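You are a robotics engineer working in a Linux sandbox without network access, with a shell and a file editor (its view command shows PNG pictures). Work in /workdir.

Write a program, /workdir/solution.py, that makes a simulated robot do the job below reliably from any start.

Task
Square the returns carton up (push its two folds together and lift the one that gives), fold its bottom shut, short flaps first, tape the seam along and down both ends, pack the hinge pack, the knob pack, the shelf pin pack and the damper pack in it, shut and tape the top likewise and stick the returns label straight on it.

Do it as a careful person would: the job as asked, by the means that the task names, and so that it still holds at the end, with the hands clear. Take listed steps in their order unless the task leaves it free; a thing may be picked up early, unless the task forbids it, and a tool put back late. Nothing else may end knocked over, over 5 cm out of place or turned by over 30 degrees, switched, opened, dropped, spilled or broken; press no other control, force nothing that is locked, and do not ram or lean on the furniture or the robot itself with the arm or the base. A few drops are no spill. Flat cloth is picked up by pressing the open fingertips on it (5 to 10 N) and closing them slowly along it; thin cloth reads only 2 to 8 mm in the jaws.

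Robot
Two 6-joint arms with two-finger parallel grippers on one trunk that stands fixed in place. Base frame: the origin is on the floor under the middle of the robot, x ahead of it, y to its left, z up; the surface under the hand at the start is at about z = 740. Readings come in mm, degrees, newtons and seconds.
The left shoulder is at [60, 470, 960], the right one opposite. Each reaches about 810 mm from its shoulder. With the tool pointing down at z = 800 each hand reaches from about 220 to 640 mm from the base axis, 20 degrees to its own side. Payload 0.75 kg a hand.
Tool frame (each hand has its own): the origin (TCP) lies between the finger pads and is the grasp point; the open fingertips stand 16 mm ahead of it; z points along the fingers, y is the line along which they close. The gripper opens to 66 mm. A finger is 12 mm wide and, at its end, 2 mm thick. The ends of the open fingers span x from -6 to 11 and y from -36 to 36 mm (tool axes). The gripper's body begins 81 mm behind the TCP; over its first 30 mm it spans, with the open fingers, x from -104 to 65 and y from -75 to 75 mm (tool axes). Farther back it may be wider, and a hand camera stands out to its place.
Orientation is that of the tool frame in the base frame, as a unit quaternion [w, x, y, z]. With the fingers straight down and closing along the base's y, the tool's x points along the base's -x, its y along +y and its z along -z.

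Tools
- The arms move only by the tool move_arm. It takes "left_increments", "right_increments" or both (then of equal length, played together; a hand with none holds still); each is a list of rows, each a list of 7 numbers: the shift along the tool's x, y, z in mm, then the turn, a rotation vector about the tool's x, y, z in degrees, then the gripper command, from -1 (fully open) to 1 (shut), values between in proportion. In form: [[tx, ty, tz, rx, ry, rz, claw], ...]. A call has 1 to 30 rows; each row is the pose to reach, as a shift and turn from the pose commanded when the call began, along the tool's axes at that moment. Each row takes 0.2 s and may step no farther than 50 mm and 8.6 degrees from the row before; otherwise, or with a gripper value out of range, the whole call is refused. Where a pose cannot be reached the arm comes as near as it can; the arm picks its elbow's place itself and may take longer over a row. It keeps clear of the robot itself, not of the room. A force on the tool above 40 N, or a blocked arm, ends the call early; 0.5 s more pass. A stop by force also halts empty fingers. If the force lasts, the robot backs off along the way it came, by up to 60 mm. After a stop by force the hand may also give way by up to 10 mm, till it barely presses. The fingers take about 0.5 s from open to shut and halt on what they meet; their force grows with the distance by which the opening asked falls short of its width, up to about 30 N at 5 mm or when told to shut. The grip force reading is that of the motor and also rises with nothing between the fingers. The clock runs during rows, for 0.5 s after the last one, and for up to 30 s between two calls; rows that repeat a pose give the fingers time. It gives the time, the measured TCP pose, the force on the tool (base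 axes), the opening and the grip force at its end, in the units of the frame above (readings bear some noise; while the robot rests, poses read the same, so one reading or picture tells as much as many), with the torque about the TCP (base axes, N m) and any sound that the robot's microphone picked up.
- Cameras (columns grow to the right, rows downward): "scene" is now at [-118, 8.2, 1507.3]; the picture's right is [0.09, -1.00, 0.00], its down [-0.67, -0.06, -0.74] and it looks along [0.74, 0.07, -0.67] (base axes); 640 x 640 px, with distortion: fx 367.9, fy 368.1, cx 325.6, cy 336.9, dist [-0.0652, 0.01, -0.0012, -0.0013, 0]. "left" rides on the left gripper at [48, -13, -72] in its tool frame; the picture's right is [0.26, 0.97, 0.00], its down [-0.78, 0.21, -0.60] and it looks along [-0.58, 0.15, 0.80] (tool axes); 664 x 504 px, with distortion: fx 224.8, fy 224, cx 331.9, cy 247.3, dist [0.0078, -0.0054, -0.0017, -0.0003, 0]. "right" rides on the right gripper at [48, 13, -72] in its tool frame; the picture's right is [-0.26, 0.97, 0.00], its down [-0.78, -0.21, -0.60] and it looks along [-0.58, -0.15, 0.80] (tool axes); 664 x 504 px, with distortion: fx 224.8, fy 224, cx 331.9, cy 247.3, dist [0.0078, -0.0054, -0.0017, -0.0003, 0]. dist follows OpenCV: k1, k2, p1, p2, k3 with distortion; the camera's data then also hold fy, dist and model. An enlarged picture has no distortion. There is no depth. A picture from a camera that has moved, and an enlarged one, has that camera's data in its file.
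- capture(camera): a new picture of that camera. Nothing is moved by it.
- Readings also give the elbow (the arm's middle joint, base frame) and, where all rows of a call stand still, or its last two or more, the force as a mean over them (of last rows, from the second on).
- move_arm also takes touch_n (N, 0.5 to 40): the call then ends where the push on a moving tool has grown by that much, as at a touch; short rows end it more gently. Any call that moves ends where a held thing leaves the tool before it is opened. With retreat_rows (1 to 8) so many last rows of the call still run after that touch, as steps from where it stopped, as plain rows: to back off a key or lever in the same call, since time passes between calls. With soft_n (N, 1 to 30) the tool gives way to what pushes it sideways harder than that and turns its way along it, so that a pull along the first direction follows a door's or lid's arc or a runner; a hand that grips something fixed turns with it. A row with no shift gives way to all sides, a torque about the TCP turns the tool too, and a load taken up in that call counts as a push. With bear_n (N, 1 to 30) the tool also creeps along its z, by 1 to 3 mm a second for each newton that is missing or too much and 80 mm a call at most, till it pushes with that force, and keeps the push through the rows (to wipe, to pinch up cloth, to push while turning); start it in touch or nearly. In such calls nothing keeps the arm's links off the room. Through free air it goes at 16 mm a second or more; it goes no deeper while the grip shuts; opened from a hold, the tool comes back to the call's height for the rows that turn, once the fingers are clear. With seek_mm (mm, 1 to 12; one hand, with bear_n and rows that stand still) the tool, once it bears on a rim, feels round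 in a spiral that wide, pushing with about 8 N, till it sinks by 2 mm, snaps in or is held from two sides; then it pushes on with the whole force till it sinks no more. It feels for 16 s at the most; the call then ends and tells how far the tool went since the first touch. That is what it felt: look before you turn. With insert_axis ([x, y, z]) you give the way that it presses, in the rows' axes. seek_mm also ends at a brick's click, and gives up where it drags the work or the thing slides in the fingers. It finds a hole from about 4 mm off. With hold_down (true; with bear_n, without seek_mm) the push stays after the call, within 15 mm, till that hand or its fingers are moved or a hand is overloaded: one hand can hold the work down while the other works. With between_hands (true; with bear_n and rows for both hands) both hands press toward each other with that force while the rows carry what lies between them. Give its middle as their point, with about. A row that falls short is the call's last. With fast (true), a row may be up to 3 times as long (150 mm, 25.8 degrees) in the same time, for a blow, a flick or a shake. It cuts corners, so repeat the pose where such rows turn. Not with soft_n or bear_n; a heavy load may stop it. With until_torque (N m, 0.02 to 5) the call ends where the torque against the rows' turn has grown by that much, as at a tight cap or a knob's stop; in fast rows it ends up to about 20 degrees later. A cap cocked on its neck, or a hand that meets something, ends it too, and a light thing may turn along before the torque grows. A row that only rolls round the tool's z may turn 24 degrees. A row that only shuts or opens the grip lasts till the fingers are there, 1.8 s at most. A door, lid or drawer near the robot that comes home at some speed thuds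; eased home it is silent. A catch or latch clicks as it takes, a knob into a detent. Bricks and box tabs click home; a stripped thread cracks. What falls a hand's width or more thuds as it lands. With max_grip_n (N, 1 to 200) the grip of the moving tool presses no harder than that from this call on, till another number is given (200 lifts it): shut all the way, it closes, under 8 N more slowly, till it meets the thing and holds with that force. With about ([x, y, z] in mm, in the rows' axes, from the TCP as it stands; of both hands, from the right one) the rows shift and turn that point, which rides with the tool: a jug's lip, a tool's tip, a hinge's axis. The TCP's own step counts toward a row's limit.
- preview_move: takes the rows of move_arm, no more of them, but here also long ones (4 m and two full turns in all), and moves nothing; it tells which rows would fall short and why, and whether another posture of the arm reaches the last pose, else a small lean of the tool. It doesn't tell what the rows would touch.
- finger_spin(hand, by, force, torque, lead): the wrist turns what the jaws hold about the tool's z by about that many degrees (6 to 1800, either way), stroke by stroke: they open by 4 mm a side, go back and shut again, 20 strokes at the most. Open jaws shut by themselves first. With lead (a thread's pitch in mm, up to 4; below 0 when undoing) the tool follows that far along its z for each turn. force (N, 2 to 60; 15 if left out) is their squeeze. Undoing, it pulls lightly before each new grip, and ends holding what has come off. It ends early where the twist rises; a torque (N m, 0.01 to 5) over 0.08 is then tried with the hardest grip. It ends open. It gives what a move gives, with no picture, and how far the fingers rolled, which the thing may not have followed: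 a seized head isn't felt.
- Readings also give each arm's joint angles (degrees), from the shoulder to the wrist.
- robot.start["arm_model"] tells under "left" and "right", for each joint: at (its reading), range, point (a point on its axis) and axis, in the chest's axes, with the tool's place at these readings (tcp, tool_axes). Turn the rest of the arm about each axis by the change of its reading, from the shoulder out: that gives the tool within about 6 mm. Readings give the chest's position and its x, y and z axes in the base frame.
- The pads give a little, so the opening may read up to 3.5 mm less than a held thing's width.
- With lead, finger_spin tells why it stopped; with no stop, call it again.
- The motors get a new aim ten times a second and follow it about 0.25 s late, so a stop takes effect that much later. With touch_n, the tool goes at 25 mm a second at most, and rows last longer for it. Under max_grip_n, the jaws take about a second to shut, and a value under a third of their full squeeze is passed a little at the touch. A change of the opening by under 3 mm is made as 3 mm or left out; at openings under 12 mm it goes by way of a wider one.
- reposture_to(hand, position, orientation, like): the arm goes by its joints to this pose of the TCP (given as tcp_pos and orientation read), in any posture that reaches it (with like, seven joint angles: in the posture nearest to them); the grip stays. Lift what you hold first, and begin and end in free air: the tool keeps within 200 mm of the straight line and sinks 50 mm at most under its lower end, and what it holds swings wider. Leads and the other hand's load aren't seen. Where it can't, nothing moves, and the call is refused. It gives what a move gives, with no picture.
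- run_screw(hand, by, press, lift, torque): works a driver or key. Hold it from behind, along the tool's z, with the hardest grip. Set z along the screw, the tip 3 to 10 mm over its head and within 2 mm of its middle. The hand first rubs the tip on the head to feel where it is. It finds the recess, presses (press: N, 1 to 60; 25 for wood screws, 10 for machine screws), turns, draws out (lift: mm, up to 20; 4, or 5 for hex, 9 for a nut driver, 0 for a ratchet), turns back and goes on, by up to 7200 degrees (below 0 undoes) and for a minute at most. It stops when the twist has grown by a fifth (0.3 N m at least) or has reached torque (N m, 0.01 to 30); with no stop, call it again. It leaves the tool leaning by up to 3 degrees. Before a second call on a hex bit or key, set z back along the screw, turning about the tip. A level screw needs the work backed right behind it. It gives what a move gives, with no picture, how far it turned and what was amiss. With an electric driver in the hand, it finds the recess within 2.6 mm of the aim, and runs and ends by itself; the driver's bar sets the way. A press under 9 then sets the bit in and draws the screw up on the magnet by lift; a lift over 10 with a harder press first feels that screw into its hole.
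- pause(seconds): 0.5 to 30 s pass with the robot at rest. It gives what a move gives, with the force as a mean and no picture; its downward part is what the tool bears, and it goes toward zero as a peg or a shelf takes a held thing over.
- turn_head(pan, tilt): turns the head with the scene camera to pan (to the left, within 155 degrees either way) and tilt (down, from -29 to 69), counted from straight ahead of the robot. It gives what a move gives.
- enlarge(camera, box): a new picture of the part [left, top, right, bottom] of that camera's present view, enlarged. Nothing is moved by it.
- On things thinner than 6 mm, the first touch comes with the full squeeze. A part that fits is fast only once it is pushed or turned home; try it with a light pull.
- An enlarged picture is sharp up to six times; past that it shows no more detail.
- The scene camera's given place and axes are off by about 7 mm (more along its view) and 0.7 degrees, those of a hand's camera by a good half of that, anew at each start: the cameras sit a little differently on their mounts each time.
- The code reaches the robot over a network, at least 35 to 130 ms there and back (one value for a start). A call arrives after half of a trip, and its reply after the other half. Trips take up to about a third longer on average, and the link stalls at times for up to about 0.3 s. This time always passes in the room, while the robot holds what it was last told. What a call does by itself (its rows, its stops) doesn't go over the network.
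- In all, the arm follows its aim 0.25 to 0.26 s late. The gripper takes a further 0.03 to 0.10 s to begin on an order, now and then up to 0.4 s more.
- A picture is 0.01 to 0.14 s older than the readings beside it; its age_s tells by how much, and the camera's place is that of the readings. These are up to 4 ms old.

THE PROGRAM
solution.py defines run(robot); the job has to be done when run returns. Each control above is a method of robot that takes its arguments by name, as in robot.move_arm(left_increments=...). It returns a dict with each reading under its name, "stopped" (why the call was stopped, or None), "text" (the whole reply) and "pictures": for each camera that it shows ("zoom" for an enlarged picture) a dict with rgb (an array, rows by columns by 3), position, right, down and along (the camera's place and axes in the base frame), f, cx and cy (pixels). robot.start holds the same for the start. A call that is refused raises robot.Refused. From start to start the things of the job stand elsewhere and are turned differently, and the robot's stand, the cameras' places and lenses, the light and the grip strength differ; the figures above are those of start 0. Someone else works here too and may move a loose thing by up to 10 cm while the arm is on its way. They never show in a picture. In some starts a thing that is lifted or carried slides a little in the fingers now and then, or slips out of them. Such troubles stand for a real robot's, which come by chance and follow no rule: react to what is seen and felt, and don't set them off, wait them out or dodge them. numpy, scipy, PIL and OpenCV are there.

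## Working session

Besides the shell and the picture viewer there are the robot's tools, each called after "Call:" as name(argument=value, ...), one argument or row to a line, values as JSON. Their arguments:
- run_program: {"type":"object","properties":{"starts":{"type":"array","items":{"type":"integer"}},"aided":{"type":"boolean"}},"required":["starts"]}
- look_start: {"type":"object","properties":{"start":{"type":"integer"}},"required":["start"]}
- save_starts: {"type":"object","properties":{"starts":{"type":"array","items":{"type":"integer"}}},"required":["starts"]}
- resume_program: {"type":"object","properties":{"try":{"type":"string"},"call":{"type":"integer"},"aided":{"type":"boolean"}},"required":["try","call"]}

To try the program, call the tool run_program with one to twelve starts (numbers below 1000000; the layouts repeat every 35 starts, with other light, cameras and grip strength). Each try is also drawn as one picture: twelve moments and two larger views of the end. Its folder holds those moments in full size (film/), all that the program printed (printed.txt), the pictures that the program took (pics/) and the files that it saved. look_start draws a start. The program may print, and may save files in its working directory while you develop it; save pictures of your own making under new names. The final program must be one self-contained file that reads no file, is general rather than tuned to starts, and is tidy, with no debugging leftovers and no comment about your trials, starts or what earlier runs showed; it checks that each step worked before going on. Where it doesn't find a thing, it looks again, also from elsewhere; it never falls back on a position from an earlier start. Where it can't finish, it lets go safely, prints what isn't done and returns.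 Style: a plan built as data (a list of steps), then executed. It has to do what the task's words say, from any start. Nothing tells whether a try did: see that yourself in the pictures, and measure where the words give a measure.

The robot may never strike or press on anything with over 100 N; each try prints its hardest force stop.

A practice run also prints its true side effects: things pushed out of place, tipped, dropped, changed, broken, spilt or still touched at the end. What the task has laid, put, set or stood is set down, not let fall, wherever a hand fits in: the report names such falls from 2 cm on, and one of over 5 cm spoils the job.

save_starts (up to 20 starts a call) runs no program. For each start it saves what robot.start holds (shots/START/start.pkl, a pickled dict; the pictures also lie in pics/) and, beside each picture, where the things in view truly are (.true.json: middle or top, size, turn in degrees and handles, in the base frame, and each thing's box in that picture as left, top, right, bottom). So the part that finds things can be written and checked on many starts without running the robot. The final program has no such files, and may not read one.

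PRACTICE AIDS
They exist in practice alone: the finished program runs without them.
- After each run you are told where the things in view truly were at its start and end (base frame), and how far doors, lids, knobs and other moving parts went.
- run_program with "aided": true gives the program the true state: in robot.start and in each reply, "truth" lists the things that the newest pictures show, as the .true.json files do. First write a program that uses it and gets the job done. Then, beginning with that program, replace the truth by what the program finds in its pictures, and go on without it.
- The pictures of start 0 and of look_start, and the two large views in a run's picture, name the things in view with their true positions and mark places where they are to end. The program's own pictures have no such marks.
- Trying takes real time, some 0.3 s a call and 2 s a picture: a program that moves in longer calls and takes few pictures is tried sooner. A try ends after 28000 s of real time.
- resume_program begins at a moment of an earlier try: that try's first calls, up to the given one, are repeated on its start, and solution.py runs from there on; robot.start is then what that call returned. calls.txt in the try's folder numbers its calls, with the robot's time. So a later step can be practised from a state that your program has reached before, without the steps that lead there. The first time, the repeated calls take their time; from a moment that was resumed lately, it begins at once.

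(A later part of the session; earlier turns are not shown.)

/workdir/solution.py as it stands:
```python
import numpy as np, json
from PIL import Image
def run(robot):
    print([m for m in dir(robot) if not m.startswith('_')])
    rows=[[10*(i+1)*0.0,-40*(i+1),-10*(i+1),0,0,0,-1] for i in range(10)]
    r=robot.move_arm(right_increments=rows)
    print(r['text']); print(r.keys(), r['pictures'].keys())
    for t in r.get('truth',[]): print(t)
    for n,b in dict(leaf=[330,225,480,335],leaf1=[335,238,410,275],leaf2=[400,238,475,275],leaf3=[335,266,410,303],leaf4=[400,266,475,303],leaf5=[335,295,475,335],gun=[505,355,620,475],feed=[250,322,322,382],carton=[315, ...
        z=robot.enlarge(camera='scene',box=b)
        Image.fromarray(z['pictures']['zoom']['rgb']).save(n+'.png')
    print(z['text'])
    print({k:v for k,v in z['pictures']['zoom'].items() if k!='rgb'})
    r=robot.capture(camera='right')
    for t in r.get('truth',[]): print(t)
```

```bash
cd /workdir; ls -R runs/003_start0 | head -60; head -40 runs/003_start0/printed.txt | cut -c1-600; cat runs/003_start0/calls.txt | cut -c1-200
```

```text
runs/003_start0:
calls.txt
carton.png
feed.png
film
film.png
gun.png
leaf.png
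leaf1.png
leaf2.png
leaf3.png
leaf4.png
leaf5.png
pics
printed.txt
solution.py

runs/003_start0/film:
00_0s.png
01_0s.png
02_0s.png
03_5s.png
04_5s.png
05_5s.png
06_5s.png
07_5s.png
08_5s.png
09_6s.png
10_6s.png
11_6s.png

runs/003_start0/pics:
000_left.json
000_left.png
000_right.json
000_right.png
000_scene.json
000_scene.png
002_zoom.json
002_zoom.png
003_zoom.json
003_zoom.png
004_zoom.json
004_zoom.png
005_zoom.json
005_zoom.png
006_zoom.json
006_zoom.png
007_zoom.json
007_zoom.png
008_zoom.json
008_zoom.png
009_zoom.json
009_zoom.png
011_zoom.json
011_zoom.png
012_right.json
012_right.png
['Refused', 'start']
t: 2.6
left_tcp_pos: [464.4, 299.3, 993.1]
left_orientation: [-0.007, 0.002, 1.0, 0.004]
left_ft_force: [0.3, 0.3, -0.1]
left_ft_torque: [0.0, -0.06, 0.01]
left_gripper_width: 66.0
left_grip_force: 0.0
left_joint angles: [22.9, 17.0, 0.0, 80.0, -0.1, 83.9, 22.7]
left_elbow: [193.1, 413.9, 1229.9]
right_tcp_pos: [338.8, -508.6, 1117.3]
right_orientation: [-0.007, -0.001, 1.0, 0.002]
right_ft_force: [-2.2, 0.1, -3.9]
right_ft_torque: [-0.06, -0.1, -0.02]
right_gripper_width: 66.0
right_grip_force: 0.0
right_joint angles: [-8.0, -13.3, 0.0, 93.4, 0.1, 100.8, -8.1]
right_elbow: [49.0, -468.0, 1266.0]
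right joints allow a turn about the tool's z of: [180.0, -160.0]
chest position: [0.2, -0.1, 960.2]
chest axes: [[1.0, 0.0, 0.0], [0.0, 1.0, 0.0], [0.0, 0.0, 1.0]]
head pan, tilt: [5.3, 42.4]
dict_keys(['stopped', 'text', 't', 'left_tcp_pos', 'left_orientation', 'left_ft_force', 'left_ft_torque', 'left_gripper_width', 'left_grip_force', 'left_joint angles', 'left_elbow', 'right_tcp_pos', 'right_orientation', 'right_ft_force', 'right_ft_torque', 'right_gripper_width', 'right_grip_force', 'right_joint angles', 'right_elbow', "right joints allow a turn about the tool's z of", 'chest position', 'chest axes', 'head pan, tilt', 'truth', 'pictures']) dict_keys([])
{'name': 'returns carton', 'centre': [450.0, -65.0, 742.0], 'size': [240.0, 101.0, 4.0], 'yaw': -90.0, 'tilt': 0, 'foot_top_z': [740.0, 743.0]}
{'name': 'hinge pack', 'centre': [348.0, 120.0, 759.0], 'size': [95.0, 55.0, 38.0], 'yaw': -171.0, 'tilt': 0, 'foot_top_z': [740.0, 778.0]}
{'name': 'returns carton inside', 'top': [405.0, -65.0, 828.0], 'size': [228.0, 158.0], 'yaw': -90.0}
{'name': 'knob pack', 'centre': [331.0, 227.0, 758.0], 'size': [80.0, 50.0, 36.0], 'yaw': 142.0, 'tilt': 0, 'foot_top_z': [740.0, 776.0]}
{'name': 'shelf pin pack', 'centre': [495.0, 147.0, 755.0], 'size': [65.0, 45.0, 30.0], 'yaw': -100.0, 'tilt': 0, 'foot_top_z': [740.0, 770.0]}
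{'name': 'damper pack', 'centre': [528.0, 309.0, 756.0], 'size': [75.0, 45.0, 32.0], 'yaw': 36.0, 'tilt': 0, 'foot_top_z': [740.0, 772.0]}
{'name': 'returns label', 'centre': [595.0, 180.0, 815.0], 'size': [76.0, 114.0, 0.0], 'yaw': -90.0, 'tilt': 0, 'foot_top_z': [814.0, 816.0]}
{'name': 'label feeder', 'centre': [621.0, 180.0, 777.0], 'size': [120.0, 118.0, 75.0], 'yaw': -90.0, 'tilt': 0, 'foot_top_z': [740.0, 815.0]}
{'name': 'red tape gun', 'centre': [474.0, -526.0, 769.0], 'size': [307.0, 125.0, 58.0], 'yaw': 10.0, 'tilt': 0, 'foot_top_z': [740.0, 798.0], 'handles': [[385.0, -559.0, 769.0]]}
{'name': 'returns carton left wall', 'centre': [450.0, -30.0, 749.0], 'moves': 'turns', 'axis': [-1.0, 0.0, 0.0], 'pivot': [450.0, -115.0, 750.0], 'now': 2.0, 'shut_open': [90.0, 0.0]}
{'name': 'returns carton left top flap', 'centre': [540.0, -30.0, 749.0], 'handles': [[575.0, -30.0, 749.0]], 'moves': 'turns', 'axis': [0.0, 1.0, -0.03], 'pivot': [497.0, -30.0, 749.0], 'now': 0.0, 'shut_open': [90.0, 0.0]}
{'name': 'returns carton left bottom flap', 'centre': [360.0, -30.0, 749.0], 'handles': [[325.0, -57.0, 750.0]], 'moves': 'turns', 'axis': [0.0, -1.0, 0.03], 'pivot': [403.0, -30.0, 749.0], 'now': 0.0, 'shut_open': [90.0, 0.0]}
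3.28 times; it has an f, cx and cy of its own
{'position': array([-118. ,    8.2, 1507.3]), 'right': array([ 0.0916, -0.9958,  0.    ]), 'down': array([-0.6715, -0.0617, -0.7384]), 'along': array([ 0.7353,  0.0676, -0.6743]), 'f': 1205.5, 'cx': 34.9, 'cy': 40.8, 'age_s': 0.036}
{'name': 'returns carton', 'centre': [450.0, -65.0, 742.0], 'size': [240.0, 101.0, 4.0], 'yaw': -90.0, 'tilt': 0, 'foot_top_z': [740.0, 743.0]}
{'name': 'hinge pack', 'centre': [348.0, 120.0, 759.0], 'size': [95.0, 55.0, 38.0], 'yaw': -171.0, 'tilt': 0, 'foot_top_z': [740.0, 778.0]}
{'name': 'returns carton inside', 'top': [405.0, -65.0, 828.0], 'size': [228.0, 158.0], 'yaw': -90.0}
1 2.6 s move_arm
2 2.6 s enlarge
3 3.0 s enlarge
4 3.3 s enlarge
5 3.6 s enlarge
6 3.9 s enlarge
7 4.3 s enlarge
8 4.7 s enlarge
9 5.1 s enlarge
10 5.4 s enlarge
11 5.8 s capture
```

View /workdir/runs/003_start0/film.png

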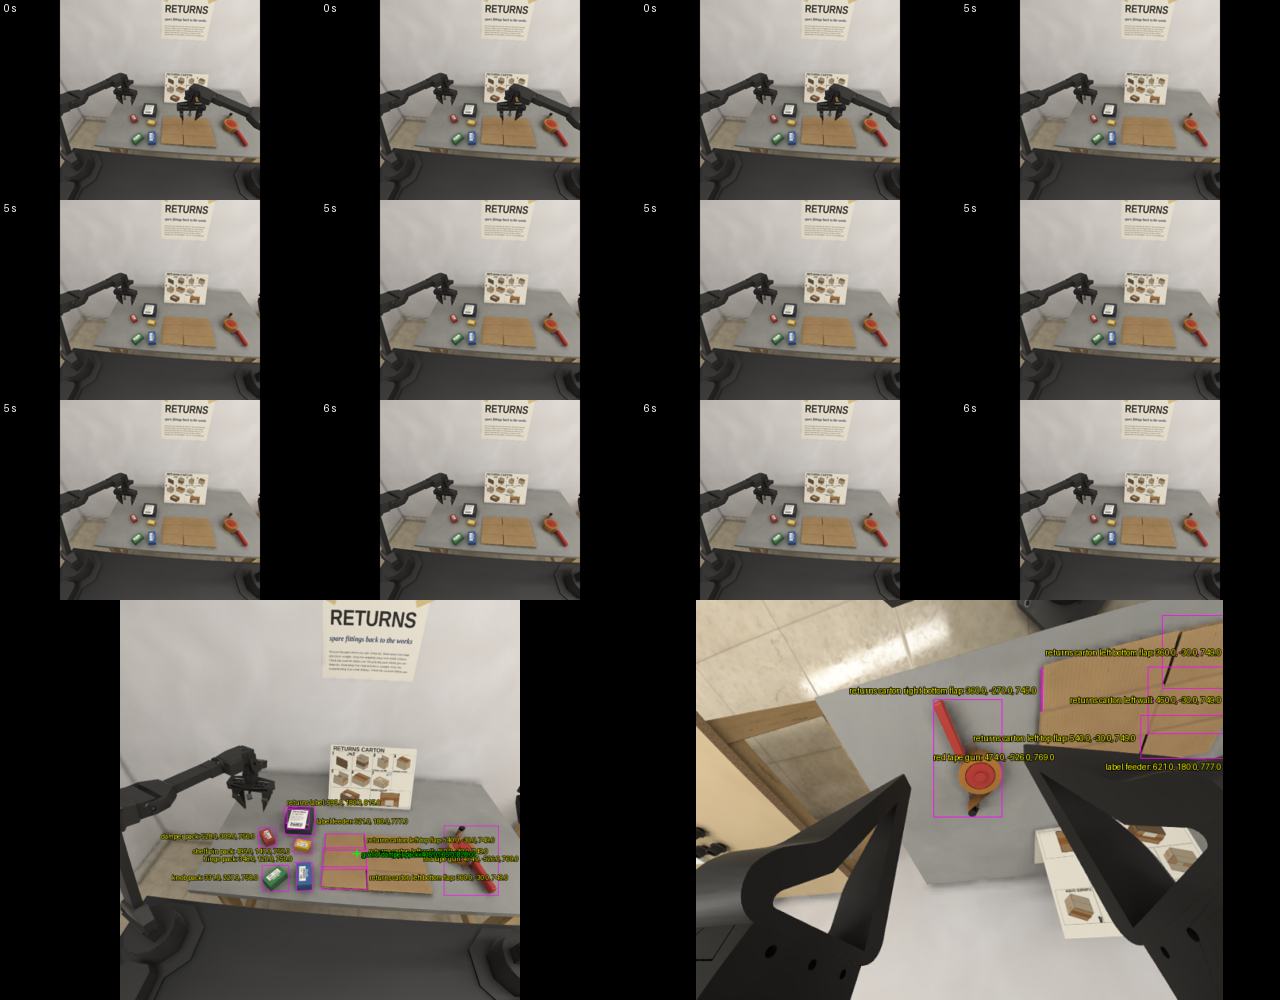

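View /workdir/runs/003_start0/leaf.png

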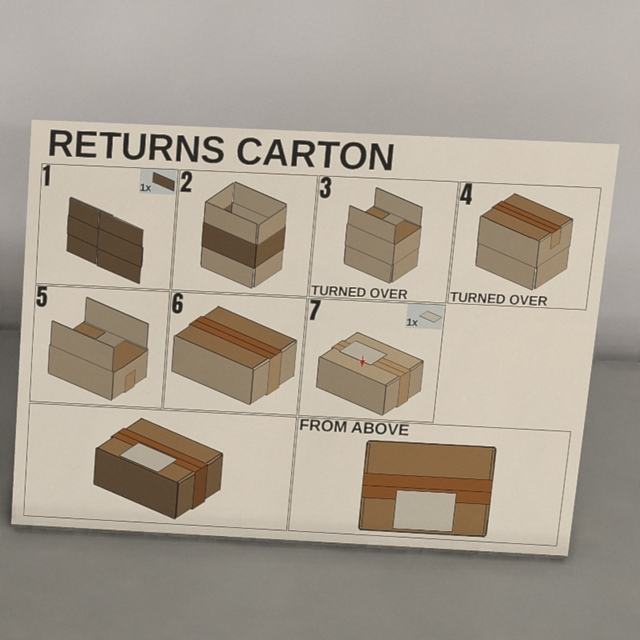

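```bash
cd /workdir; cat > mont.py <<'E'
import sys
from PIL import Image
def mont(files,out,cols=2,w=None):
    ims=[Image.open(f).convert('RGB') for f in files]
    if w: ims=[i.resize((w,int(i.height*w/i.width)),Image.LANCZOS) for i in ims]
    W=max(i.width for i in ims);H=max(i.height for i in ims)
    M=Image.new('RGB',(W*cols,H*((len(ims)+cols-1)//cols)))
    for k,i in enumerate(ims): M.paste(i,((k%cols)*W,(k//cols)*H))
    M.save(out)
if __name__=='__main__':
    mont(sys.argv[4:],sys.argv[1],int(sys.argv[2]),int(sys.argv[3]) or None)
E
cd runs/003_start0; python3 ../../mont.py ../../my/m.png 2 0 gun.png feed.png carton.png leaf5.png
```

```text
(no output)
```

View /workdir/my/m.png

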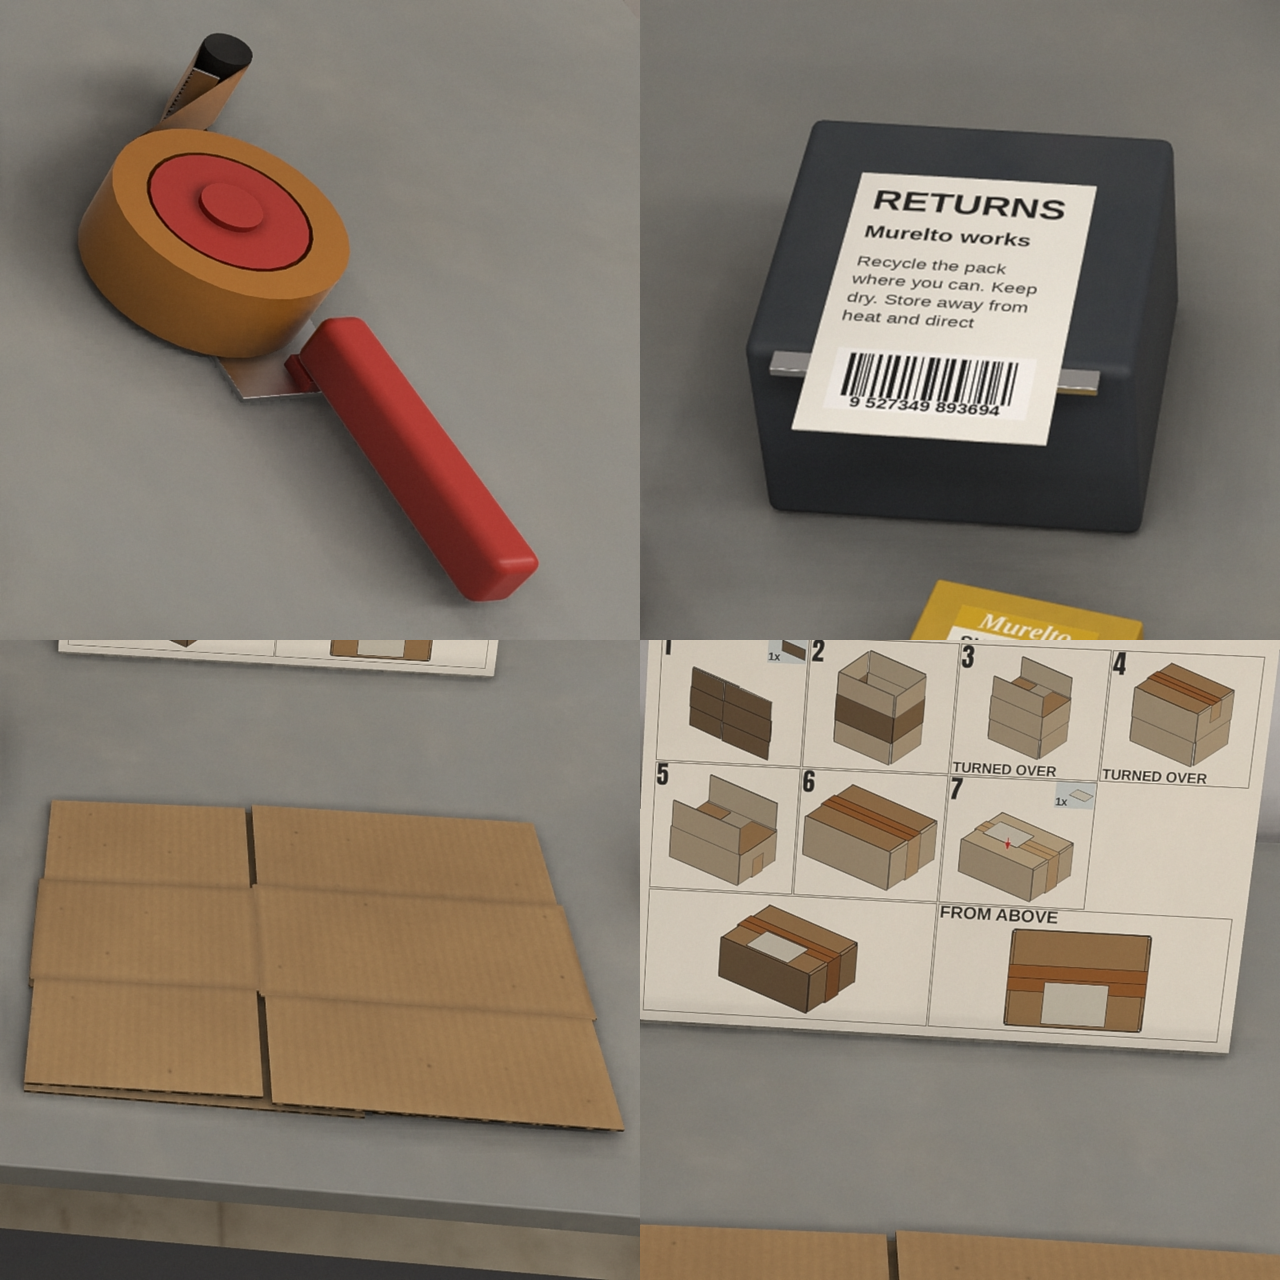

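```bash
cd /workdir; python3 -m pip list 2>/dev/null | head -30; mkdir -p src; cat > src/x_lib.py <<'E'
import numpy as np, json, pickle, time
from PIL import Image
from scipy.spatial.transform import Rotation as Rot, Slerp
def V(*a): return np.array(a,float)
def unit(v): v=np.asarray(v,float); return v/np.linalg.norm(v)
def rot(axis,deg): return Rot.from_rotvec(unit(axis)*np.radians(deg)).as_matrix()
def q2m(q): return Rot.from_quat([q[1],q[2],q[3],q[0]]).as_matrix()
def m2q(R): q=Rot.from_matrix(R).as_quat(); return [float(q[3]),float(q[0]),float(q[1]),float(q[2])]
def rv(R): return np.degrees(Rot.from_matrix(R).as_rotvec())
def frame(z,y=None,x=None):
    z=unit(z)
    if y is not None:
        y=unit(np.asarray(y,float)-z*np.dot(y,z)); return np.column_stack([np.cross(y,z),y,z])
    x=unit(np.asarray(x,float)-z*np.dot(x,z)); return np.column_stack([x,np.cross(z,x),z])
DOWN=frame([0,0,-1],[0,1,0])
X,Y,Z=np.eye(3)
class Bot:
    def __init__(s,robot,state=None):
        s.r=robot; s.last=robot.start; s.n=0; s.log=[]
        s.cmd={h:s.pose(h) for h in('left','right')}; s.claw={'left':-1,'right':-1}
        if state:
            s.cmd={h:(np.array(p),np.array(R)) for h,(p,R) in state['cmd'].items()}; s.claw=state['claw']; s.n=state['n']
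    def pose(s,h): return np.array(s.last[h+'_tcp_pos'],float),q2m(s.last[h+'_orientation'])
    def call(s,name,**k):
        r=getattr(s.r,name)(**k); s.n+=1
        if 'left_tcp_pos' in r: s.last=r
        return r
    def note(s,r):
        with open('state.jsonl','a') as f: f.write(json.dumps(dict(n=s.n,cmd={h:(p.tolist(),R.tolist()) for h,(p,R) in s.cmd.items()},claw=s.claw,
            r={k:v for k,v in r.items() if k not in('pictures','text','arm_model')}),default=lambda o:o.tolist())+'\n')
    def go(s,left=None,right=None,v=30,w=8,hold=0,claw={},quiet=False,**k):
        paths={h:(p if isinstance(p,list) else [p]) for h,p in(('left',left),('right',right)) if p is not None}
        for h in claw:
            s.claw[h]=claw[h]
        m=max([len(p) for p in paths.values()]+[1])
        for h in claw: paths.setdefault(h,[s.cmd[h]]*m)
        seq={h:[] for h in paths}; prev={h:s.cmd[h] for h in paths}
        for i in range(m):
            tg={h:paths[h][min(i,len(paths[h])-1)] for h in paths}
            tg={h:(np.array(t[0],float),prev[h][1] if t[1] is None else t[1]) for h,t in tg.items()}
            n=int(np.ceil(max([max(np.linalg.norm(tg[h][0]-prev[h][0])/v,np.linalg.norm(rv(prev[h][1].T@tg[h][1]))/w) for h in paths]+[1])-1e-6))
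            for h in paths:
                d=rv(prev[h][1].T@tg[h][1])
                for j in range(1,n+1): seq[h].append((prev[h][0]+(tg[h][0]-prev[h][0])*j/n,prev[h][1]@Rot.from_rotvec(np.radians(d*j/n)).as_matrix()))
            prev=tg
        for h in seq: seq[h]+=[seq[h][-1]]*hold
        N=len(next(iter(seq.values())))
        for a in range(0,N,30):
            args={}
            for h in seq:
                p0,R0=s.cmd[h]
                args[h+'_increments']=[[*map(float,R0.T@(p-p0)),*map(float,rv(R0.T@R)),float(s.claw[h])] for p,R in seq[h][a:a+30]]
            r=s.call('move_arm',**args,**k)
            for h in seq: s.cmd[h]=seq[h][a:a+30][-1] if not r['stopped'] else s.pose(h)
            s.note(r)
            extra=[l for l in r['text'].split('\n') if not l.startswith(('t:','left_','right_','chest','head pan','right joints','left joints'))]
            if not quiet or extra:
                print(f'#{s.n} t={r["t"]}',*[f'{h[0]} at {s.pose(h)[0]} err {np.round(s.pose(h)[0]-s.cmd[h][0],1)} {np.round(rv(s.pose(h)[1]@s.cmd[h][1].T),1)} F {r[h+"_ft_force"]} w {r[h+"_gripper_width"]};' for h in seq],*extra)
            if r['stopped']: break
        return r
    def pic(s,cam,name=None,box=None):
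        r=s.call('enlarge',camera=cam,box=[int(b) for b in box]) if box is not None else s.call('capture',camera=cam)
        p=r['pictures']['zoom' if box is not None else cam]; s.note(r); s.truth={t['name']:t for t in r.get('truth',[])}
        if name:
            Image.fromarray(p['rgb']).save(name+'.png'); pickle.dump((p,{k:v for k,v in s.last.items() if k!='pictures'},s.truth),open(name+'.pkl','wb'))
        return p
    def zoom(s,name,P,size):
        c=s.scene; d=np.array(P,float)-c['position']; z=d@c['along']; u=c['cx']+c['f']*(d@c['right'])/z; v=c['cy']+c['f']*(d@c['down'])/z; h=min(size*c['f']/z/2,319)
        u=np.clip(u,h,640-h); v=np.clip(v,h,640-h)
        return s.pic('scene',name,[u-h,v-h,u+h,v+h])
    def tr(s):
        T={t['name']:t for t in s.last.get('truth',[])}
        print('   T',*[f"{k.replace('returns carton ','')}={t['now']}" for k,t in T.items() if 'now' in t],*[f"{k} {t['centre']} yaw {t['yaw']} tilt {t['tilt']}" for k,t in T.items() if k in('returns carton','red tape gun')],sep='; ')
E
cat > src/e1.py <<'E'
def run(robot):
    b=Bot(robot); b.scene=robot.start['pictures']['scene']
    r=robot.preview_move(right_increments=[[0,0,0,0,0,0,-1],[-600,0,0,0,0,0,-1]]); print(r)
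    for i,(p,R) in enumerate([((520,-520,900),rot(Y,30)@DOWN),((600,-490,850),rot(Y,35)@DOWN),((600,-420,830),rot(Z,-90)@DOWN),((560,-600,830),rot(Z,70)@DOWN),((440,-540,900),rot(Y,30)@DOWN)]):
        b.go(right=(b.cmd['right'][0]*V(1,1,0)+V(0,0,950),None)); b.go(right=(V(p[0],p[1],950),R)); b.go(right=(p,R),hold=2)
        b.pic('right',f'g{i}'); b.pic('right',f'gz{i}',[182,60,482,360])
    for i,(p,R) in enumerate([((450,-150,950),rot(Y,20)@DOWN),((450,-150,950),rot(Z,90)@DOWN),((450,-150,950),rot(Z,180)@DOWN),((400,-200,900),rot(Z,45)@rot(Y,-30)@DOWN),((500,-150,880),DOWN)]):
        b.go(right=(p,R),hold=2); b.pic('right',f'c{i}'); b.zoom(f'cz{i}',p,250)
E
cat > mk.py <<'E'
import sys,json
src=open('src/x_lib.py').read()
st=None
if len(sys.argv)>2:
    import glob
    d=glob.glob(f'runs/{int(sys.argv[2]):03d}_*')[0]
    for l in open(d+'/state.jsonl'):
        j=json.loads(l)
        if j['n']==int(sys.argv[3]): st=j; st.pop('r')
    assert st; print(d)
open('solution.py','w').write(src+f'\nSTATE={st!r}\n'+open(f'src/{sys.argv[1]}.py').read())
E
python3 mk.py e1
```

```text
(no output)
```

Call:
run_program(
  starts=[0],
  aided=true,
)

```text
start 0: the program ran to its end; ended at 53 s after 41 calls; force stops 0; side effects: none; picture: runs/004_start0/film.png
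truly, at the start (base frame, mm): returns carton middle [450.0, -65.0, 742.0], turned -90.0 degrees; hinge pack middle [348.0, 120.0, 759.0], turned -171.0 degrees; returns carton inside top [405.0, -65.0, 828.0], turned -90.0 degrees; knob pack middle [331.0, 227.0, 758.0], turned 142.0 degrees; shelf pin pack middle [495.0, 147.0, 755.0], turned -100.0 degrees; damper pack middle [528.0, 309.0, 756.0], turned 36.0 degrees; returns label middle [595.0, 180.0, 815.0], turned -90.0 degrees; returns carton front bottom flap middle [356.0, -65.0, 742.0], turned to 0.0 degrees (shut 90.0, open 0.0); returns carton left bottom flap middle [360.0, -30.0, 749.0], turned to 0.0 degrees (shut 90.0, open 0.0); returns carton back bottom flap middle [356.0, -235.0, 752.0], turned to 0.0 degrees (shut 90.0, open 0.0); label feeder middle [621.0, 180.0, 777.0], turned -90.0 degrees; returns carton left wall middle [450.0, -30.0, 749.0], turned to 2.0 degrees (shut 90.0, open 0.0); returns carton back wall middle [450.0, -235.0, 752.0], turned to 178.0 degrees (shut 90.0, open 0.0); returns carton left top flap middle [540.0, -30.0, 749.0], turned to 0.0 degrees (shut 90.0, open 0.0); returns carton front top flap middle [544.0, -65.0, 742.0], turned to 0.0 degrees (shut 90.0, open 0.0); returns carton back top flap middle [544.0, -235.0, 752.0], turned to 0.0 degrees (shut 90.0, open 0.0)
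truly, at the end (base frame, mm): returns carton middle [450.0, -65.0, 742.0], turned -90.0 degrees; hinge pack middle [348.0, 120.0, 759.0], turned -171.0 degrees; returns carton inside top [405.0, -65.0, 828.0], turned -90.0 degrees; knob pack middle [331.0, 227.0, 758.0], turned 142.0 degrees; shelf pin pack middle [495.0, 147.0, 755.0], turned -100.0 degrees; damper pack middle [528.0, 309.0, 756.0], turned 36.0 degrees; returns label middle [595.0, 180.0, 815.0], turned -90.0 degrees; returns carton back wall middle [450.0, -235.0, 752.0], turned to 178.0 degrees (shut 90.0, open 0.0); returns carton back bottom flap middle [356.0, -235.0, 752.0], turned to 0.0 degrees (shut 90.0, open 0.0); returns carton back top flap middle [544.0, -235.0, 752.0], turned to 0.0 degrees (shut 90.0, open 0.0); returns carton front bottom flap middle [356.0, -65.0, 742.0], turned to 0.0 degrees (shut 90.0, open 0.0); returns carton left wall middle [450.0, -30.0, 749.0], turned to 2.0 degrees (shut 90.0, open 0.0); returns carton front top flap middle [544.0, -65.0, 742.0], turned to 0.0 degrees (shut 90.0, open 0.0); returns carton left bottom flap middle [360.0, -30.0, 749.0], turned to 0.0 degrees (shut 90.0, open 0.0); returns carton left top flap middle [540.0, -30.0, 749.0], turned to 0.0 degrees (shut 90.0, open 0.0); label feeder middle [621.0, 180.0, 777.0], turned -90.0 degrees
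truly, parts that move: returns carton front bottom flap turns from 90 (shut) to 0 (open) degrees: 0 at the start, 0 to 0 on the way, 0 at the end; returns carton left bottom flap turns from 90 (shut) to 0 (open) degrees: 0 at the start, 0 to 0 on the way, 0 at the end; returns carton back bottom flap turns from 90 (shut) to 0 (open) degrees: 0 at the start, 0 to 0 on the way, 0 at the end; returns carton left wall turns from 90 (shut) to 0 (open) degrees: 2 at the start, 2 to 2 on the way, 2 at the end; returns carton back wall turns from 90 (shut) to 0 (open) degrees: 178 at the start, 178 to 178 on the way, 178 at the end; returns carton left top flap turns from 90 (shut) to 0 (open) degrees: 0 at the start, 0 to 0 on the way, 0 at the end; returns carton front top flap turns from 90 (shut) to 0 (open) degrees: 0 at the start, 0 to 0 on the way, 0 at the end; returns carton back top flap turns from 90 (shut) to 0 (open) degrees: 0 at the start, 0 to 0 on the way, 0 at the end
arton back top flap', 'centre': [544.0, -235.0, 752.0], 'handles': [[579.0, -235.0, 752.0]], 'moves': 'turns', 'axis': [0.0, 1.0, 0.0], 'pivot': [501.0, -235.0, 752.0], 'now': 0.0, 'shut_open': [90.0, 0.0]}], 'pictures': {}}
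#1 t=1.2 r at [ 336.6 -107.5  957.2] err [1.6 1.1 7.2] [ 0.5 -0.3 -0.1] F [0.9, 0.7, 1.8] w 66.0;
#2 t=5.0 r at [ 519.7 -518.3  947.4] err [-0.3  1.7 -2.6] [ 1.1  0.  -0.4] F [-11.6, 0.3, -1.7] w 66.0;
#3 t=6.3 r at [ 520.2 -518.1  901.6] err [0.2 1.9 1.6] [ 0.9 -0.3 -0. ] F [1.6, -0.2, 2.2] w 66.0;
#6 t=7.8 r at [ 519.7 -517.7  947. ] err [-0.3  2.3 -3. ] [ 1.1  0.3 -0.3] F [-10.2, 0.5, -2.6] w 66.0;
#7 t=8.6 r at [ 533.9 -514.5  945.2] err [-66.1 -24.5  -4.8] [ 0.8 -5.8 -0.1] F [-17.5, 1.1, -6.5] w 66.0; right hand out of reach, approached as far as the arm can: row 1 (row 1: joint 5 at its end (1 is at the shoulder); short by 19.0 mm and 1.0 degrees)
#8 t=10.4 r at [ 536.  -513.6  852.2] err [-64.  -23.6   2.2] [ 0.8 -4.7 -0.1] F [2.7, -0.5, 2.2] w 66.0;
#11 t=12.2 r at [ 526.5 -514.1  933.5] err [-73.5 -24.1 -16.5] [ 1.1 -2.7 -0.2] F [0.0, 0.5, -4.3] w 66.0;
#12 t=15.3 r at [ 528.2 -446.7  940.2] err [-71.8 -26.7  -9.8] [ 1.1 -3.1 -0.2] F [9.7, -0.1, -0.6] w 66.0;
#13 t=17.0 r at [ 541.1 -445.   833.5] err [-58.9 -25.    3.5] [ 0.9 -4.8 -0.4] F [1.0, -0.2, 3.0] w 66.0;
#16 t=18.9 r at [ 526.1 -445.8  935. ] err [-73.9 -25.8 -15. ] [ 0.8 -2.8 -0.2] F [0.7, -0.6, -3.8] w 66.0;
#17 t=23.4 r at [ 486.2 -623.9  940.6] err [-73.8 -23.9  -9.4] [ 1.2 -3.9 -0.1] F [-2.6, 1.9, -1.6] w 66.0;
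#18 t=25.2 r at [ 498.8 -625.9  826.3] err [-61.2 -25.9  -3.7] [ 0.8 -4.9 -0.3] F [2.1, -0.6, 3.0] w 66.0;
#21 t=27.1 r at [ 486.6 -624.2  927.6] err [-73.4 -24.2 -22.4] [ 1.8 -3.1 -0. ] F [-0.4, -0.7, -3.7] w 66.0;
#22 t=29.7 r at [ 370.7 -565.5  930.2] err [-69.3 -25.5 -19.8] [ 1.1 -4.   0.3] F [6.4, -1.8, -0.9] w 66.0;
#23 t=31.0 r at [ 375.8 -564.4  889.3] err [-64.2 -24.4 -10.7] [ 1.  -5.  -0.3] F [-0.1, 0.2, 2.3] w 66.0;
#26 t=35.6 r at [ 379.4 -177.4  940.2] err [-70.6 -27.4  -9.8] [ 0.4 -4.7  0.1] F [-5.6, -4.9, -1.4] w 66.0;
#29 t=39.7 r at [ 379.8 -177.9  933.3] err [-70.2 -27.9 -16.7] [-0.6 -3.9 -0.7] F [6.1, 4.4, 0.0] w 66.0;
#32 t=43.8 r at [ 379.7 -177.   933.9] err [-70.3 -27.  -16.1] [-0.1 -4.  -0.6] F [4.0, 4.2, -0.4] w 66.0;
#35 t=49.1 r at [ 334.9 -227.6  882.9] err [-65.1 -27.6 -17.1] [ 0.1 -4.1 -0.1] F [4.7, 3.3, -2.0] w 66.0;
#38 t=52.2 r at [ 433.4 -178.   875.3] err [-66.6 -28.   -4.7] [ 0.3 -4.5  0.5] F [-5.6, -4.1, -0.1] w 66.0;
```

```bash
cd /workdir; d=$(ls -d runs/* | tail -1); cut -c1-700 $d/printed.txt; cd $d; python3 ../../mont.py ../../my/m.png 3 560 g0.png gz0.png gz1.png gz2.png gz3.png gz4.png
```

```text
{'stopped': None, 'text': 'right hand would fall short: row 2 (row 2: the arm is stretched; short by 466.0 mm and 0.0 degrees; no clear posture reaches the last pose from here)', 'right hand would fall short': 'row 2 (row 2: the arm is stretched; short by 466.0 mm and 0.0 degrees; no clear posture reaches the last pose from here)', 'truth': [{'name': 'returns carton', 'centre': [450.0, -65.0, 742.0], 'size': [240.0, 101.0, 4.0], 'yaw': -90.0, 'tilt': 0, 'foot_top_z': [740.0, 743.0]}, {'name': 'hinge pack', 'centre': [348.0, 120.0, 759.0], 'size': [95.0, 55.0, 38.0], 'yaw': -171.0, 'tilt': 0, 'foot_top_z': [740.0, 778.0]}, {'name':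 'returns carton inside', 'top': [405.0, -65.0, 828.0], 'size'
#1 t=1.2 r at [ 336.6 -107.5  957.2] err [1.6 1.1 7.2] [ 0.5 -0.3 -0.1] F [0.9, 0.7, 1.8] w 66.0;
#2 t=5.0 r at [ 519.7 -518.3  947.4] err [-0.3  1.7 -2.6] [ 1.1  0.  -0.4] F [-11.6, 0.3, -1.7] w 66.0;
#3 t=6.3 r at [ 520.2 -518.1  901.6] err [0.2 1.9 1.6] [ 0.9 -0.3 -0. ] F [1.6, -0.2, 2.2] w 66.0;
#6 t=7.8 r at [ 519.7 -517.7  947. ] err [-0.3  2.3 -3. ] [ 1.1  0.3 -0.3] F [-10.2, 0.5, -2.6] w 66.0;
#7 t=8.6 r at [ 533.9 -514.5  945.2] err [-66.1 -24.5  -4.8] [ 0.8 -5.8 -0.1] F [-17.5, 1.1, -6.5] w 66.0; right hand out of reach, approached as far as the arm can: row 1 (row 1: joint 5 at its end (1 is at the shoulder); short by 19.0 mm and 1.0 degrees)
#8 t=10.4 r at [ 536.  -513.6  852.2] err [-64.  -23.6   2.2] [ 0.8 -4.7 -0.1] F [2.7, -0.5, 2.2] w 66.0;
#11 t=12.2 r at [ 526.5 -514.1  933.5] err [-73.5 -24.1 -16.5] [ 1.1 -2.7 -0.2] F [0.0, 0.5, -4.3] w 66.0;
#12 t=15.3 r at [ 528.2 -446.7  940.2] err [-71.8 -26.7  -9.8] [ 1.1 -3.1 -0.2] F [9.7, -0.1, -0.6] w 66.0;
#13 t=17.0 r at [ 541.1 -445.   833.5] err [-58.9 -25.    3.5] [ 0.9 -4.8 -0.4] F [1.0, -0.2, 3.0] w 66.0;
#16 t=18.9 r at [ 526.1 -445.8  935. ] err [-73.9 -25.8 -15. ] [ 0.8 -2.8 -0.2] F [0.7, -0.6, -3.8] w 66.0;
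#17 t=23.4 r at [ 486.2 -623.9  940.6] err [-73.8 -23.9  -9.4] [ 1.2 -3.9 -0.1] F [-2.6, 1.9, -1.6] w 66.0;
#18 t=25.2 r at [ 498.8 -625.9  826.3] err [-61.2 -25.9  -3.7] [ 0.8 -4.9 -0.3] F [2.1, -0.6, 3.0] w 66.0;
#21 t=27.1 r at [ 486.6 -624.2  927.6] err [-73.4 -24.2 -22.4] [ 1.8 -3.1 -0. ] F [-0.4, -0.7, -3.7] w 66.0;
#22 t=29.7 r at [ 370.7 -565.5  930.2] err [-69.3 -25.5 -19.8] [ 1.1 -4.   0.3] F [6.4, -1.8, -0.9] w 66.0;
#23 t=31.0 r at [ 375.8 -564.4  889.3] err [-64.2 -24.4 -10.7] [ 1.  -5.  -0.3] F [-0.1, 0.2, 2.3] w 66.0;
#26 t=35.6 r at [ 379.4 -177.4  940.2] err [-70.6 -27.4  -9.8] [ 0.4 -4.7  0.1] F [-5.6, -4.9, -1.4] w 66.0;
#29 t=39.7 r at [ 379.8 -177.9  933.3] err [-70.2 -27.9 -16.7] [-0.6 -3.9 -0.7] F [6.1, 4.4, 0.0] w 66.0;
#32 t=43.8 r at [ 379.7 -177.   933.9] err [-70.3 -27.  -16.1] [-0.1 -4.  -0.6] F [4.0, 4.2, -0.4] w 66.0;
#35 t=49.1 r at [ 334.9 -227.6  882.9] err [-65.1 -27.6 -17.1] [ 0.1 -4.1 -0.1] F [4.7, 3.3, -2.0] w 66.0;
#38 t=52.2 r at [ 433.4 -178.   875.3] err [-66.6 -28.   -4.7] [ 0.3 -4.5  0.5] F [-5.6, -4.1, -0.1] w 66.0;
```

View /workdir/my/m.png

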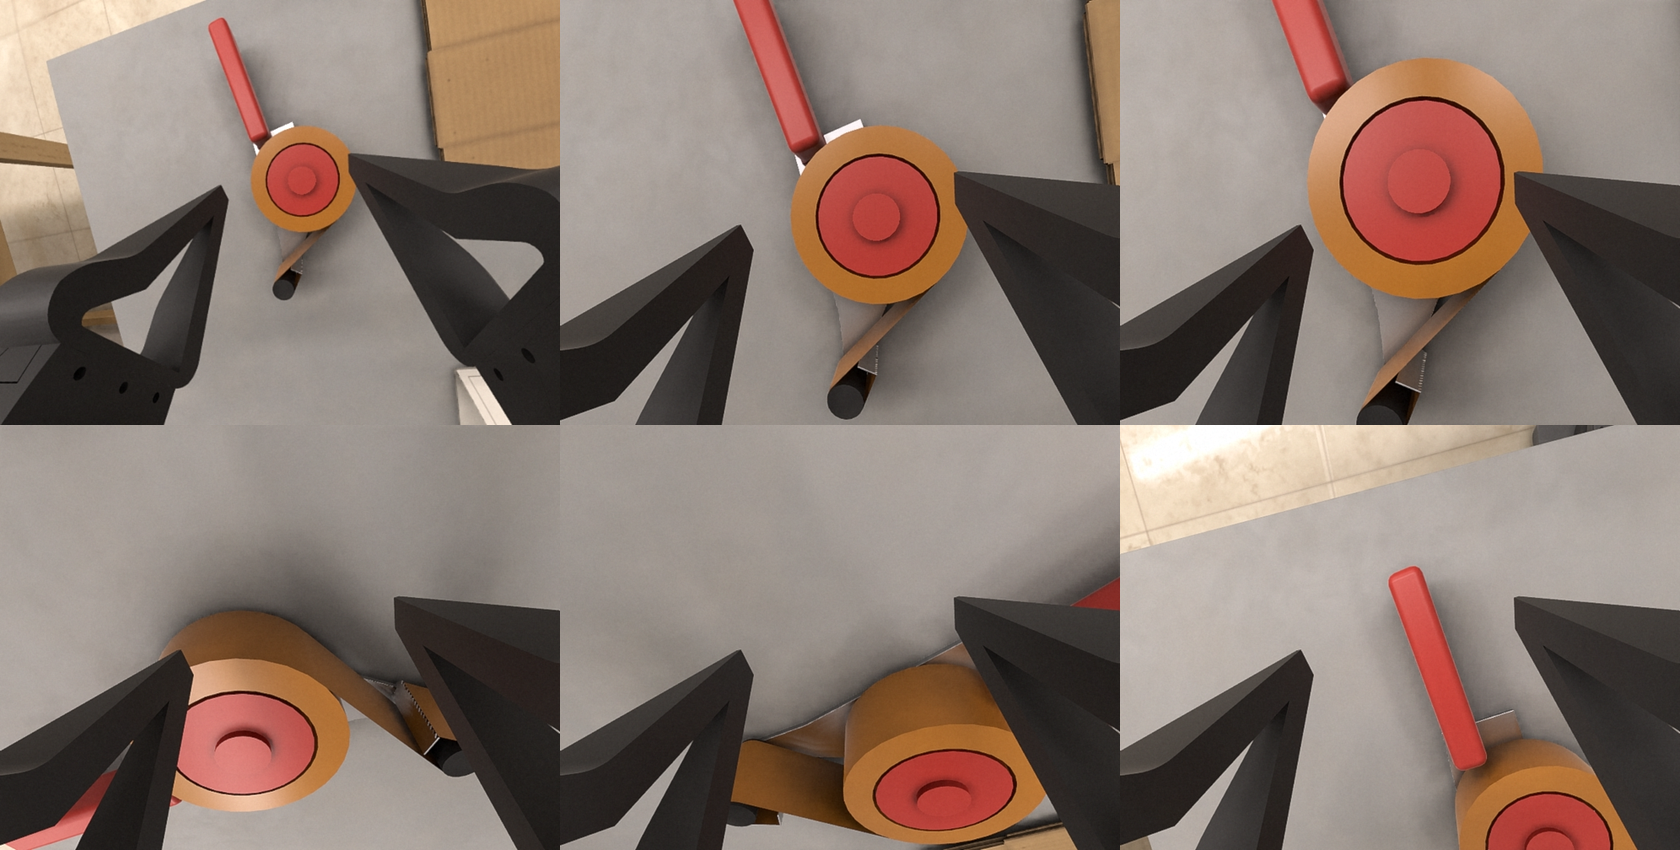

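```bash
cd /workdir; cat > tools.py <<'E'
import sys,glob,pickle,json,cv2
sys.path.insert(0,'/workdir/src')
from x_lib import *
from mont import mont
np.set_printoptions(precision=2,suppress=True,linewidth=170)
def rd(n): return glob.glob(f'/workdir/runs/{n:03d}_*')[0]
def ld(n,name): return pickle.load(open(f'{rd(n)}/{name}.pkl','rb'))
def proj(c,P):
    d=np.atleast_2d(np.asarray(P,float))-c['position']; z=d@np.array(c['along']); x=d@np.array(c['right'])/z; y=d@np.array(c['down'])/z
    if 'dist' in c:
        k1,k2,p1,p2,k3=c['dist']; r2=x*x+y*y; g=1+k1*r2+k2*r2**2+k3*r2**3
        x,y=x*g+2*p1*x*y+p2*(r2+2*x*x),y*g+p1*(r2+2*y*y)+2*p2*x*y
    return np.c_[c['cx']+c['f']*x,c['cy']+c.get('fy',c['f'])*y]
def ray(c,uv):
    uv=np.atleast_2d(np.asarray(uv,float))
    K=np.array([[c['f'],0,c['cx']],[0,c.get('fy',c['f']),c['cy']],[0,0,1]])
    xy=cv2.undistortPoints(uv[:,None],K,np.array(c.get('dist',np.zeros(5)),float))[:,0]
    return xy[:,:1]*np.array(c['right'])+xy[:,1:]*np.array(c['down'])+np.array(c['along'])
def onz(c,uv,z):
    d=ray(c,uv); return c['position']+d*((z-c['position'][2])/d[:,2:])
def poly(im,c,P,col=(0,255,0),closed=True):
    P=np.array(P,float); Q=np.vstack([P,P[:1]]) if closed else P
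    D=np.vstack([np.linspace(a,b,10) for a,b in zip(Q[:-1],Q[1:])])
    cv2.polylines(im,[np.round(proj(c,D)*16).astype(np.int32)],False,col,1,cv2.LINE_AA,4)
def sheet(ims,cols,w=None,out='/workdir/my/m.png'):
    if w: ims=[cv2.resize(i,(w,int(i.shape[0]*w/i.shape[1])),interpolation=cv2.INTER_AREA) for i in ims]
    W=max(i.shape[1] for i in ims);H=max(i.shape[0] for i in ims)
    M=np.zeros((H*((len(ims)+cols-1)//cols),W*cols,3),np.uint8)
    for k,i in enumerate(ims): M[(k//cols)*H:(k//cols)*H+i.shape[0],(k%cols)*W:(k%cols)*W+i.shape[1]]=i
    Image.fromarray(M).save(out)
def states(n): return [json.loads(l) for l in open(rd(n)+'/state.jsonl')]
E
python3 -c "
from tools import *
ims=[]
for n in ['c0','c1','c2','c3','cz0','cz1','cz2','cz4']:
    c,r,T=ld(4,n); im=c['rgb'].copy()
    poly(im,c,[(399,55,748),(399,-115,754),(399,-355,754),(501,-355,754),(501,-115,754),(501,55,748)])
    poly(im,c,[(314,-118,754),(314,-352,754),(586,-352,754),(586,-118,754)])
    p=np.array(r['right_tcp_pos']);R=q2m(r['right_orientation'])
    for s in(1,-1): poly(im,c,[p+R@V(-6,33*s,-80),p+R@V(-6,33*s,16),p+R@V(6,33*s,16),p+R@V(6,33*s,-80)],(255,0,0))
    ims.append(im)
sheet(ims,4,480)
for i in range(35):
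    s=pickle.load(open(f'shots/{i}/start.pkl','rb'))
    if i<14: print(i,s['left_tcp_pos'],s['left_orientation'],s['right_tcp_pos'],s['right_orientation'],s['head pan, tilt'],s['pictures']['scene']['position'],s['pictures']['scene']['f'],s['arm_model']['left']['point'][1],s['chest position'])
"
```

```text
0 [464.4, 299.3, 993.1] [-0.007, 0.002, 1.0, 0.004] [335.0, -108.6, 1016.5] [-0.005, -0.003, 1.0, -0.007] [5.3, 42.4] [-118.     8.2 1507.3] 367.9 [60.0, 470.0, 0.0] [0.2, -0.1, 960.2]
1 [332.5, 707.3, 968.9] [-0.01, -0.001, 1.0, -0.01] [325.8, -134.7, 1057.5] [-0.006, -0.002, 1.0, -0.007] [8.8, 46.9] [-122.7   13.1 1500.4] 284.9 [60.0, 470.0, 0.0] [0.1, 0.1, 959.9]
2 [341.6, 87.2, 1003.1] [-0.005, 0.002, 1.0, 0.007] [434.0, -355.6, 1013.5] [-0.007, 0.0, 1.0, -0.002] [-3.9, 52.3] [-127.3   -5.4 1492.6] 330.5 [60.0, 470.0, 0.0] [0.1, 0.0, 960.0]
3 [337.4, 103.0, 1039.9] [-0.005, 0.002, 1.0, 0.007] [365.6, -200.3, 990.4] [-0.006, -0.001, 1.0, -0.005] [-11.3, 45.9] [-122.4  -16.9 1502. ] 297.7 [60.0, 470.0, 0.0] [-0.0, 0.0, 960.1]
4 [342.5, 81.5, 990.4] [-0.005, 0.003, 1.0, 0.008] [364.5, -202.5, 1019.6] [-0.005, -0.002, 1.0, -0.004] [6.2, 61.2] [-138.2    7.6 1481. ] 303.6 [60.0, 470.0, 0.0] [0.1, -0.0, 960.1]
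5 [388.7, 617.6, 942.1] [-0.014, -0.001, 1.0, -0.006] [386.3, -406.8, 998.7] [-0.008, -0.001, 1.0, -0.003] [-16.2, 57.5] [-136.2  -20.7 1485.6] 283.4 [60.0, 470.0, 0.0] [0.0, -0.0, 960.1]
6 [308.4, 171.9, 1059.5] [-0.006, 0.001, 1.0, 0.006] [338.7, -95.1, 1028.3] [-0.005, -0.003, 1.0, -0.006] [6.4, 43.3] [-119.     9.8 1505.9] 333.7 [60.0, 470.0, 0.0] [-0.0, 0.1, 960.0]
7 [286.8, 27.4, 1072.0] [-0.004, 0.003, 1.0, 0.008] [369.9, -243.6, 1007.5] [-0.006, -0.001, 1.0, -0.004] [-1.6, 49.2] [-123.9   -2.2 1497.1] 346.0 [60.0, 470.0, 0.0] [0.2, -0.1, 960.0]
8 [334.4, 111.2, 976.1] [-0.005, 0.002, 1.0, 0.007] [330.6, -122.8, 1040.1] [-0.005, -0.002, 1.0, -0.007] [-4.2, 42.3] [-117.8   -6.5 1507.4] 334.8 [60.0, 470.0, 0.0] [0.0, -0.1, 959.8]
9 [318.4, 153.5, 1057.2] [-0.004, 0.002, 1.0, 0.006] [274.8, -87.3, 1050.6] [-0.003, -0.002, 1.0, -0.007] [1.6, 47.5] [-122.4    2.4 1499.4] 352.5 [60.0, 470.0, 0.0] [-0.2, 0.1, 960.0]
10 [349.9, 37.7, 988.8] [-0.005, 0.003, 1.0, 0.007] [418.8, -358.7, 1056.3] [-0.007, -0.001, 1.0, -0.004] [-2.9, 59.3] [-135.5   -3.6 1483.4] 330.6 [60.0, 470.0, 0.0] [-0.1, -0.1, 960.0]
11 [286.6, 27.8, 1061.1] [-0.004, 0.004, 1.0, 0.008] [463.0, -346.9, 1016.9] [-0.008, -0.001, 1.0, -0.002] [-19.0, 58.4] [-138.2  -23.6 1484.5] 296.9 [60.0, 470.0, 0.0] [-0.0, 0.1, 960.0]
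12 [388.1, 151.3, 976.2] [-0.006, 0.002, 1.0, 0.006] [380.0, -170.3, 979.5] [-0.005, -0.002, 1.0, -0.005] [1.0, 59.8] [-136.1    1.2 1482.7] 352.1 [60.0, 470.0, 0.0] [-0.0, 0.0, 960.1]
13 [333.3, 115.5, 998.1] [-0.004, 0.003, 1.0, 0.005] [274.5, -87.6, 1055.9] [-0.004, -0.003, 1.0, -0.007] [-1.8, 55.2] [-128.7   -2.5 1486.2] 342.0 [60.0, 470.0, 0.0] [-0.1, 0.1, 960.0]
```

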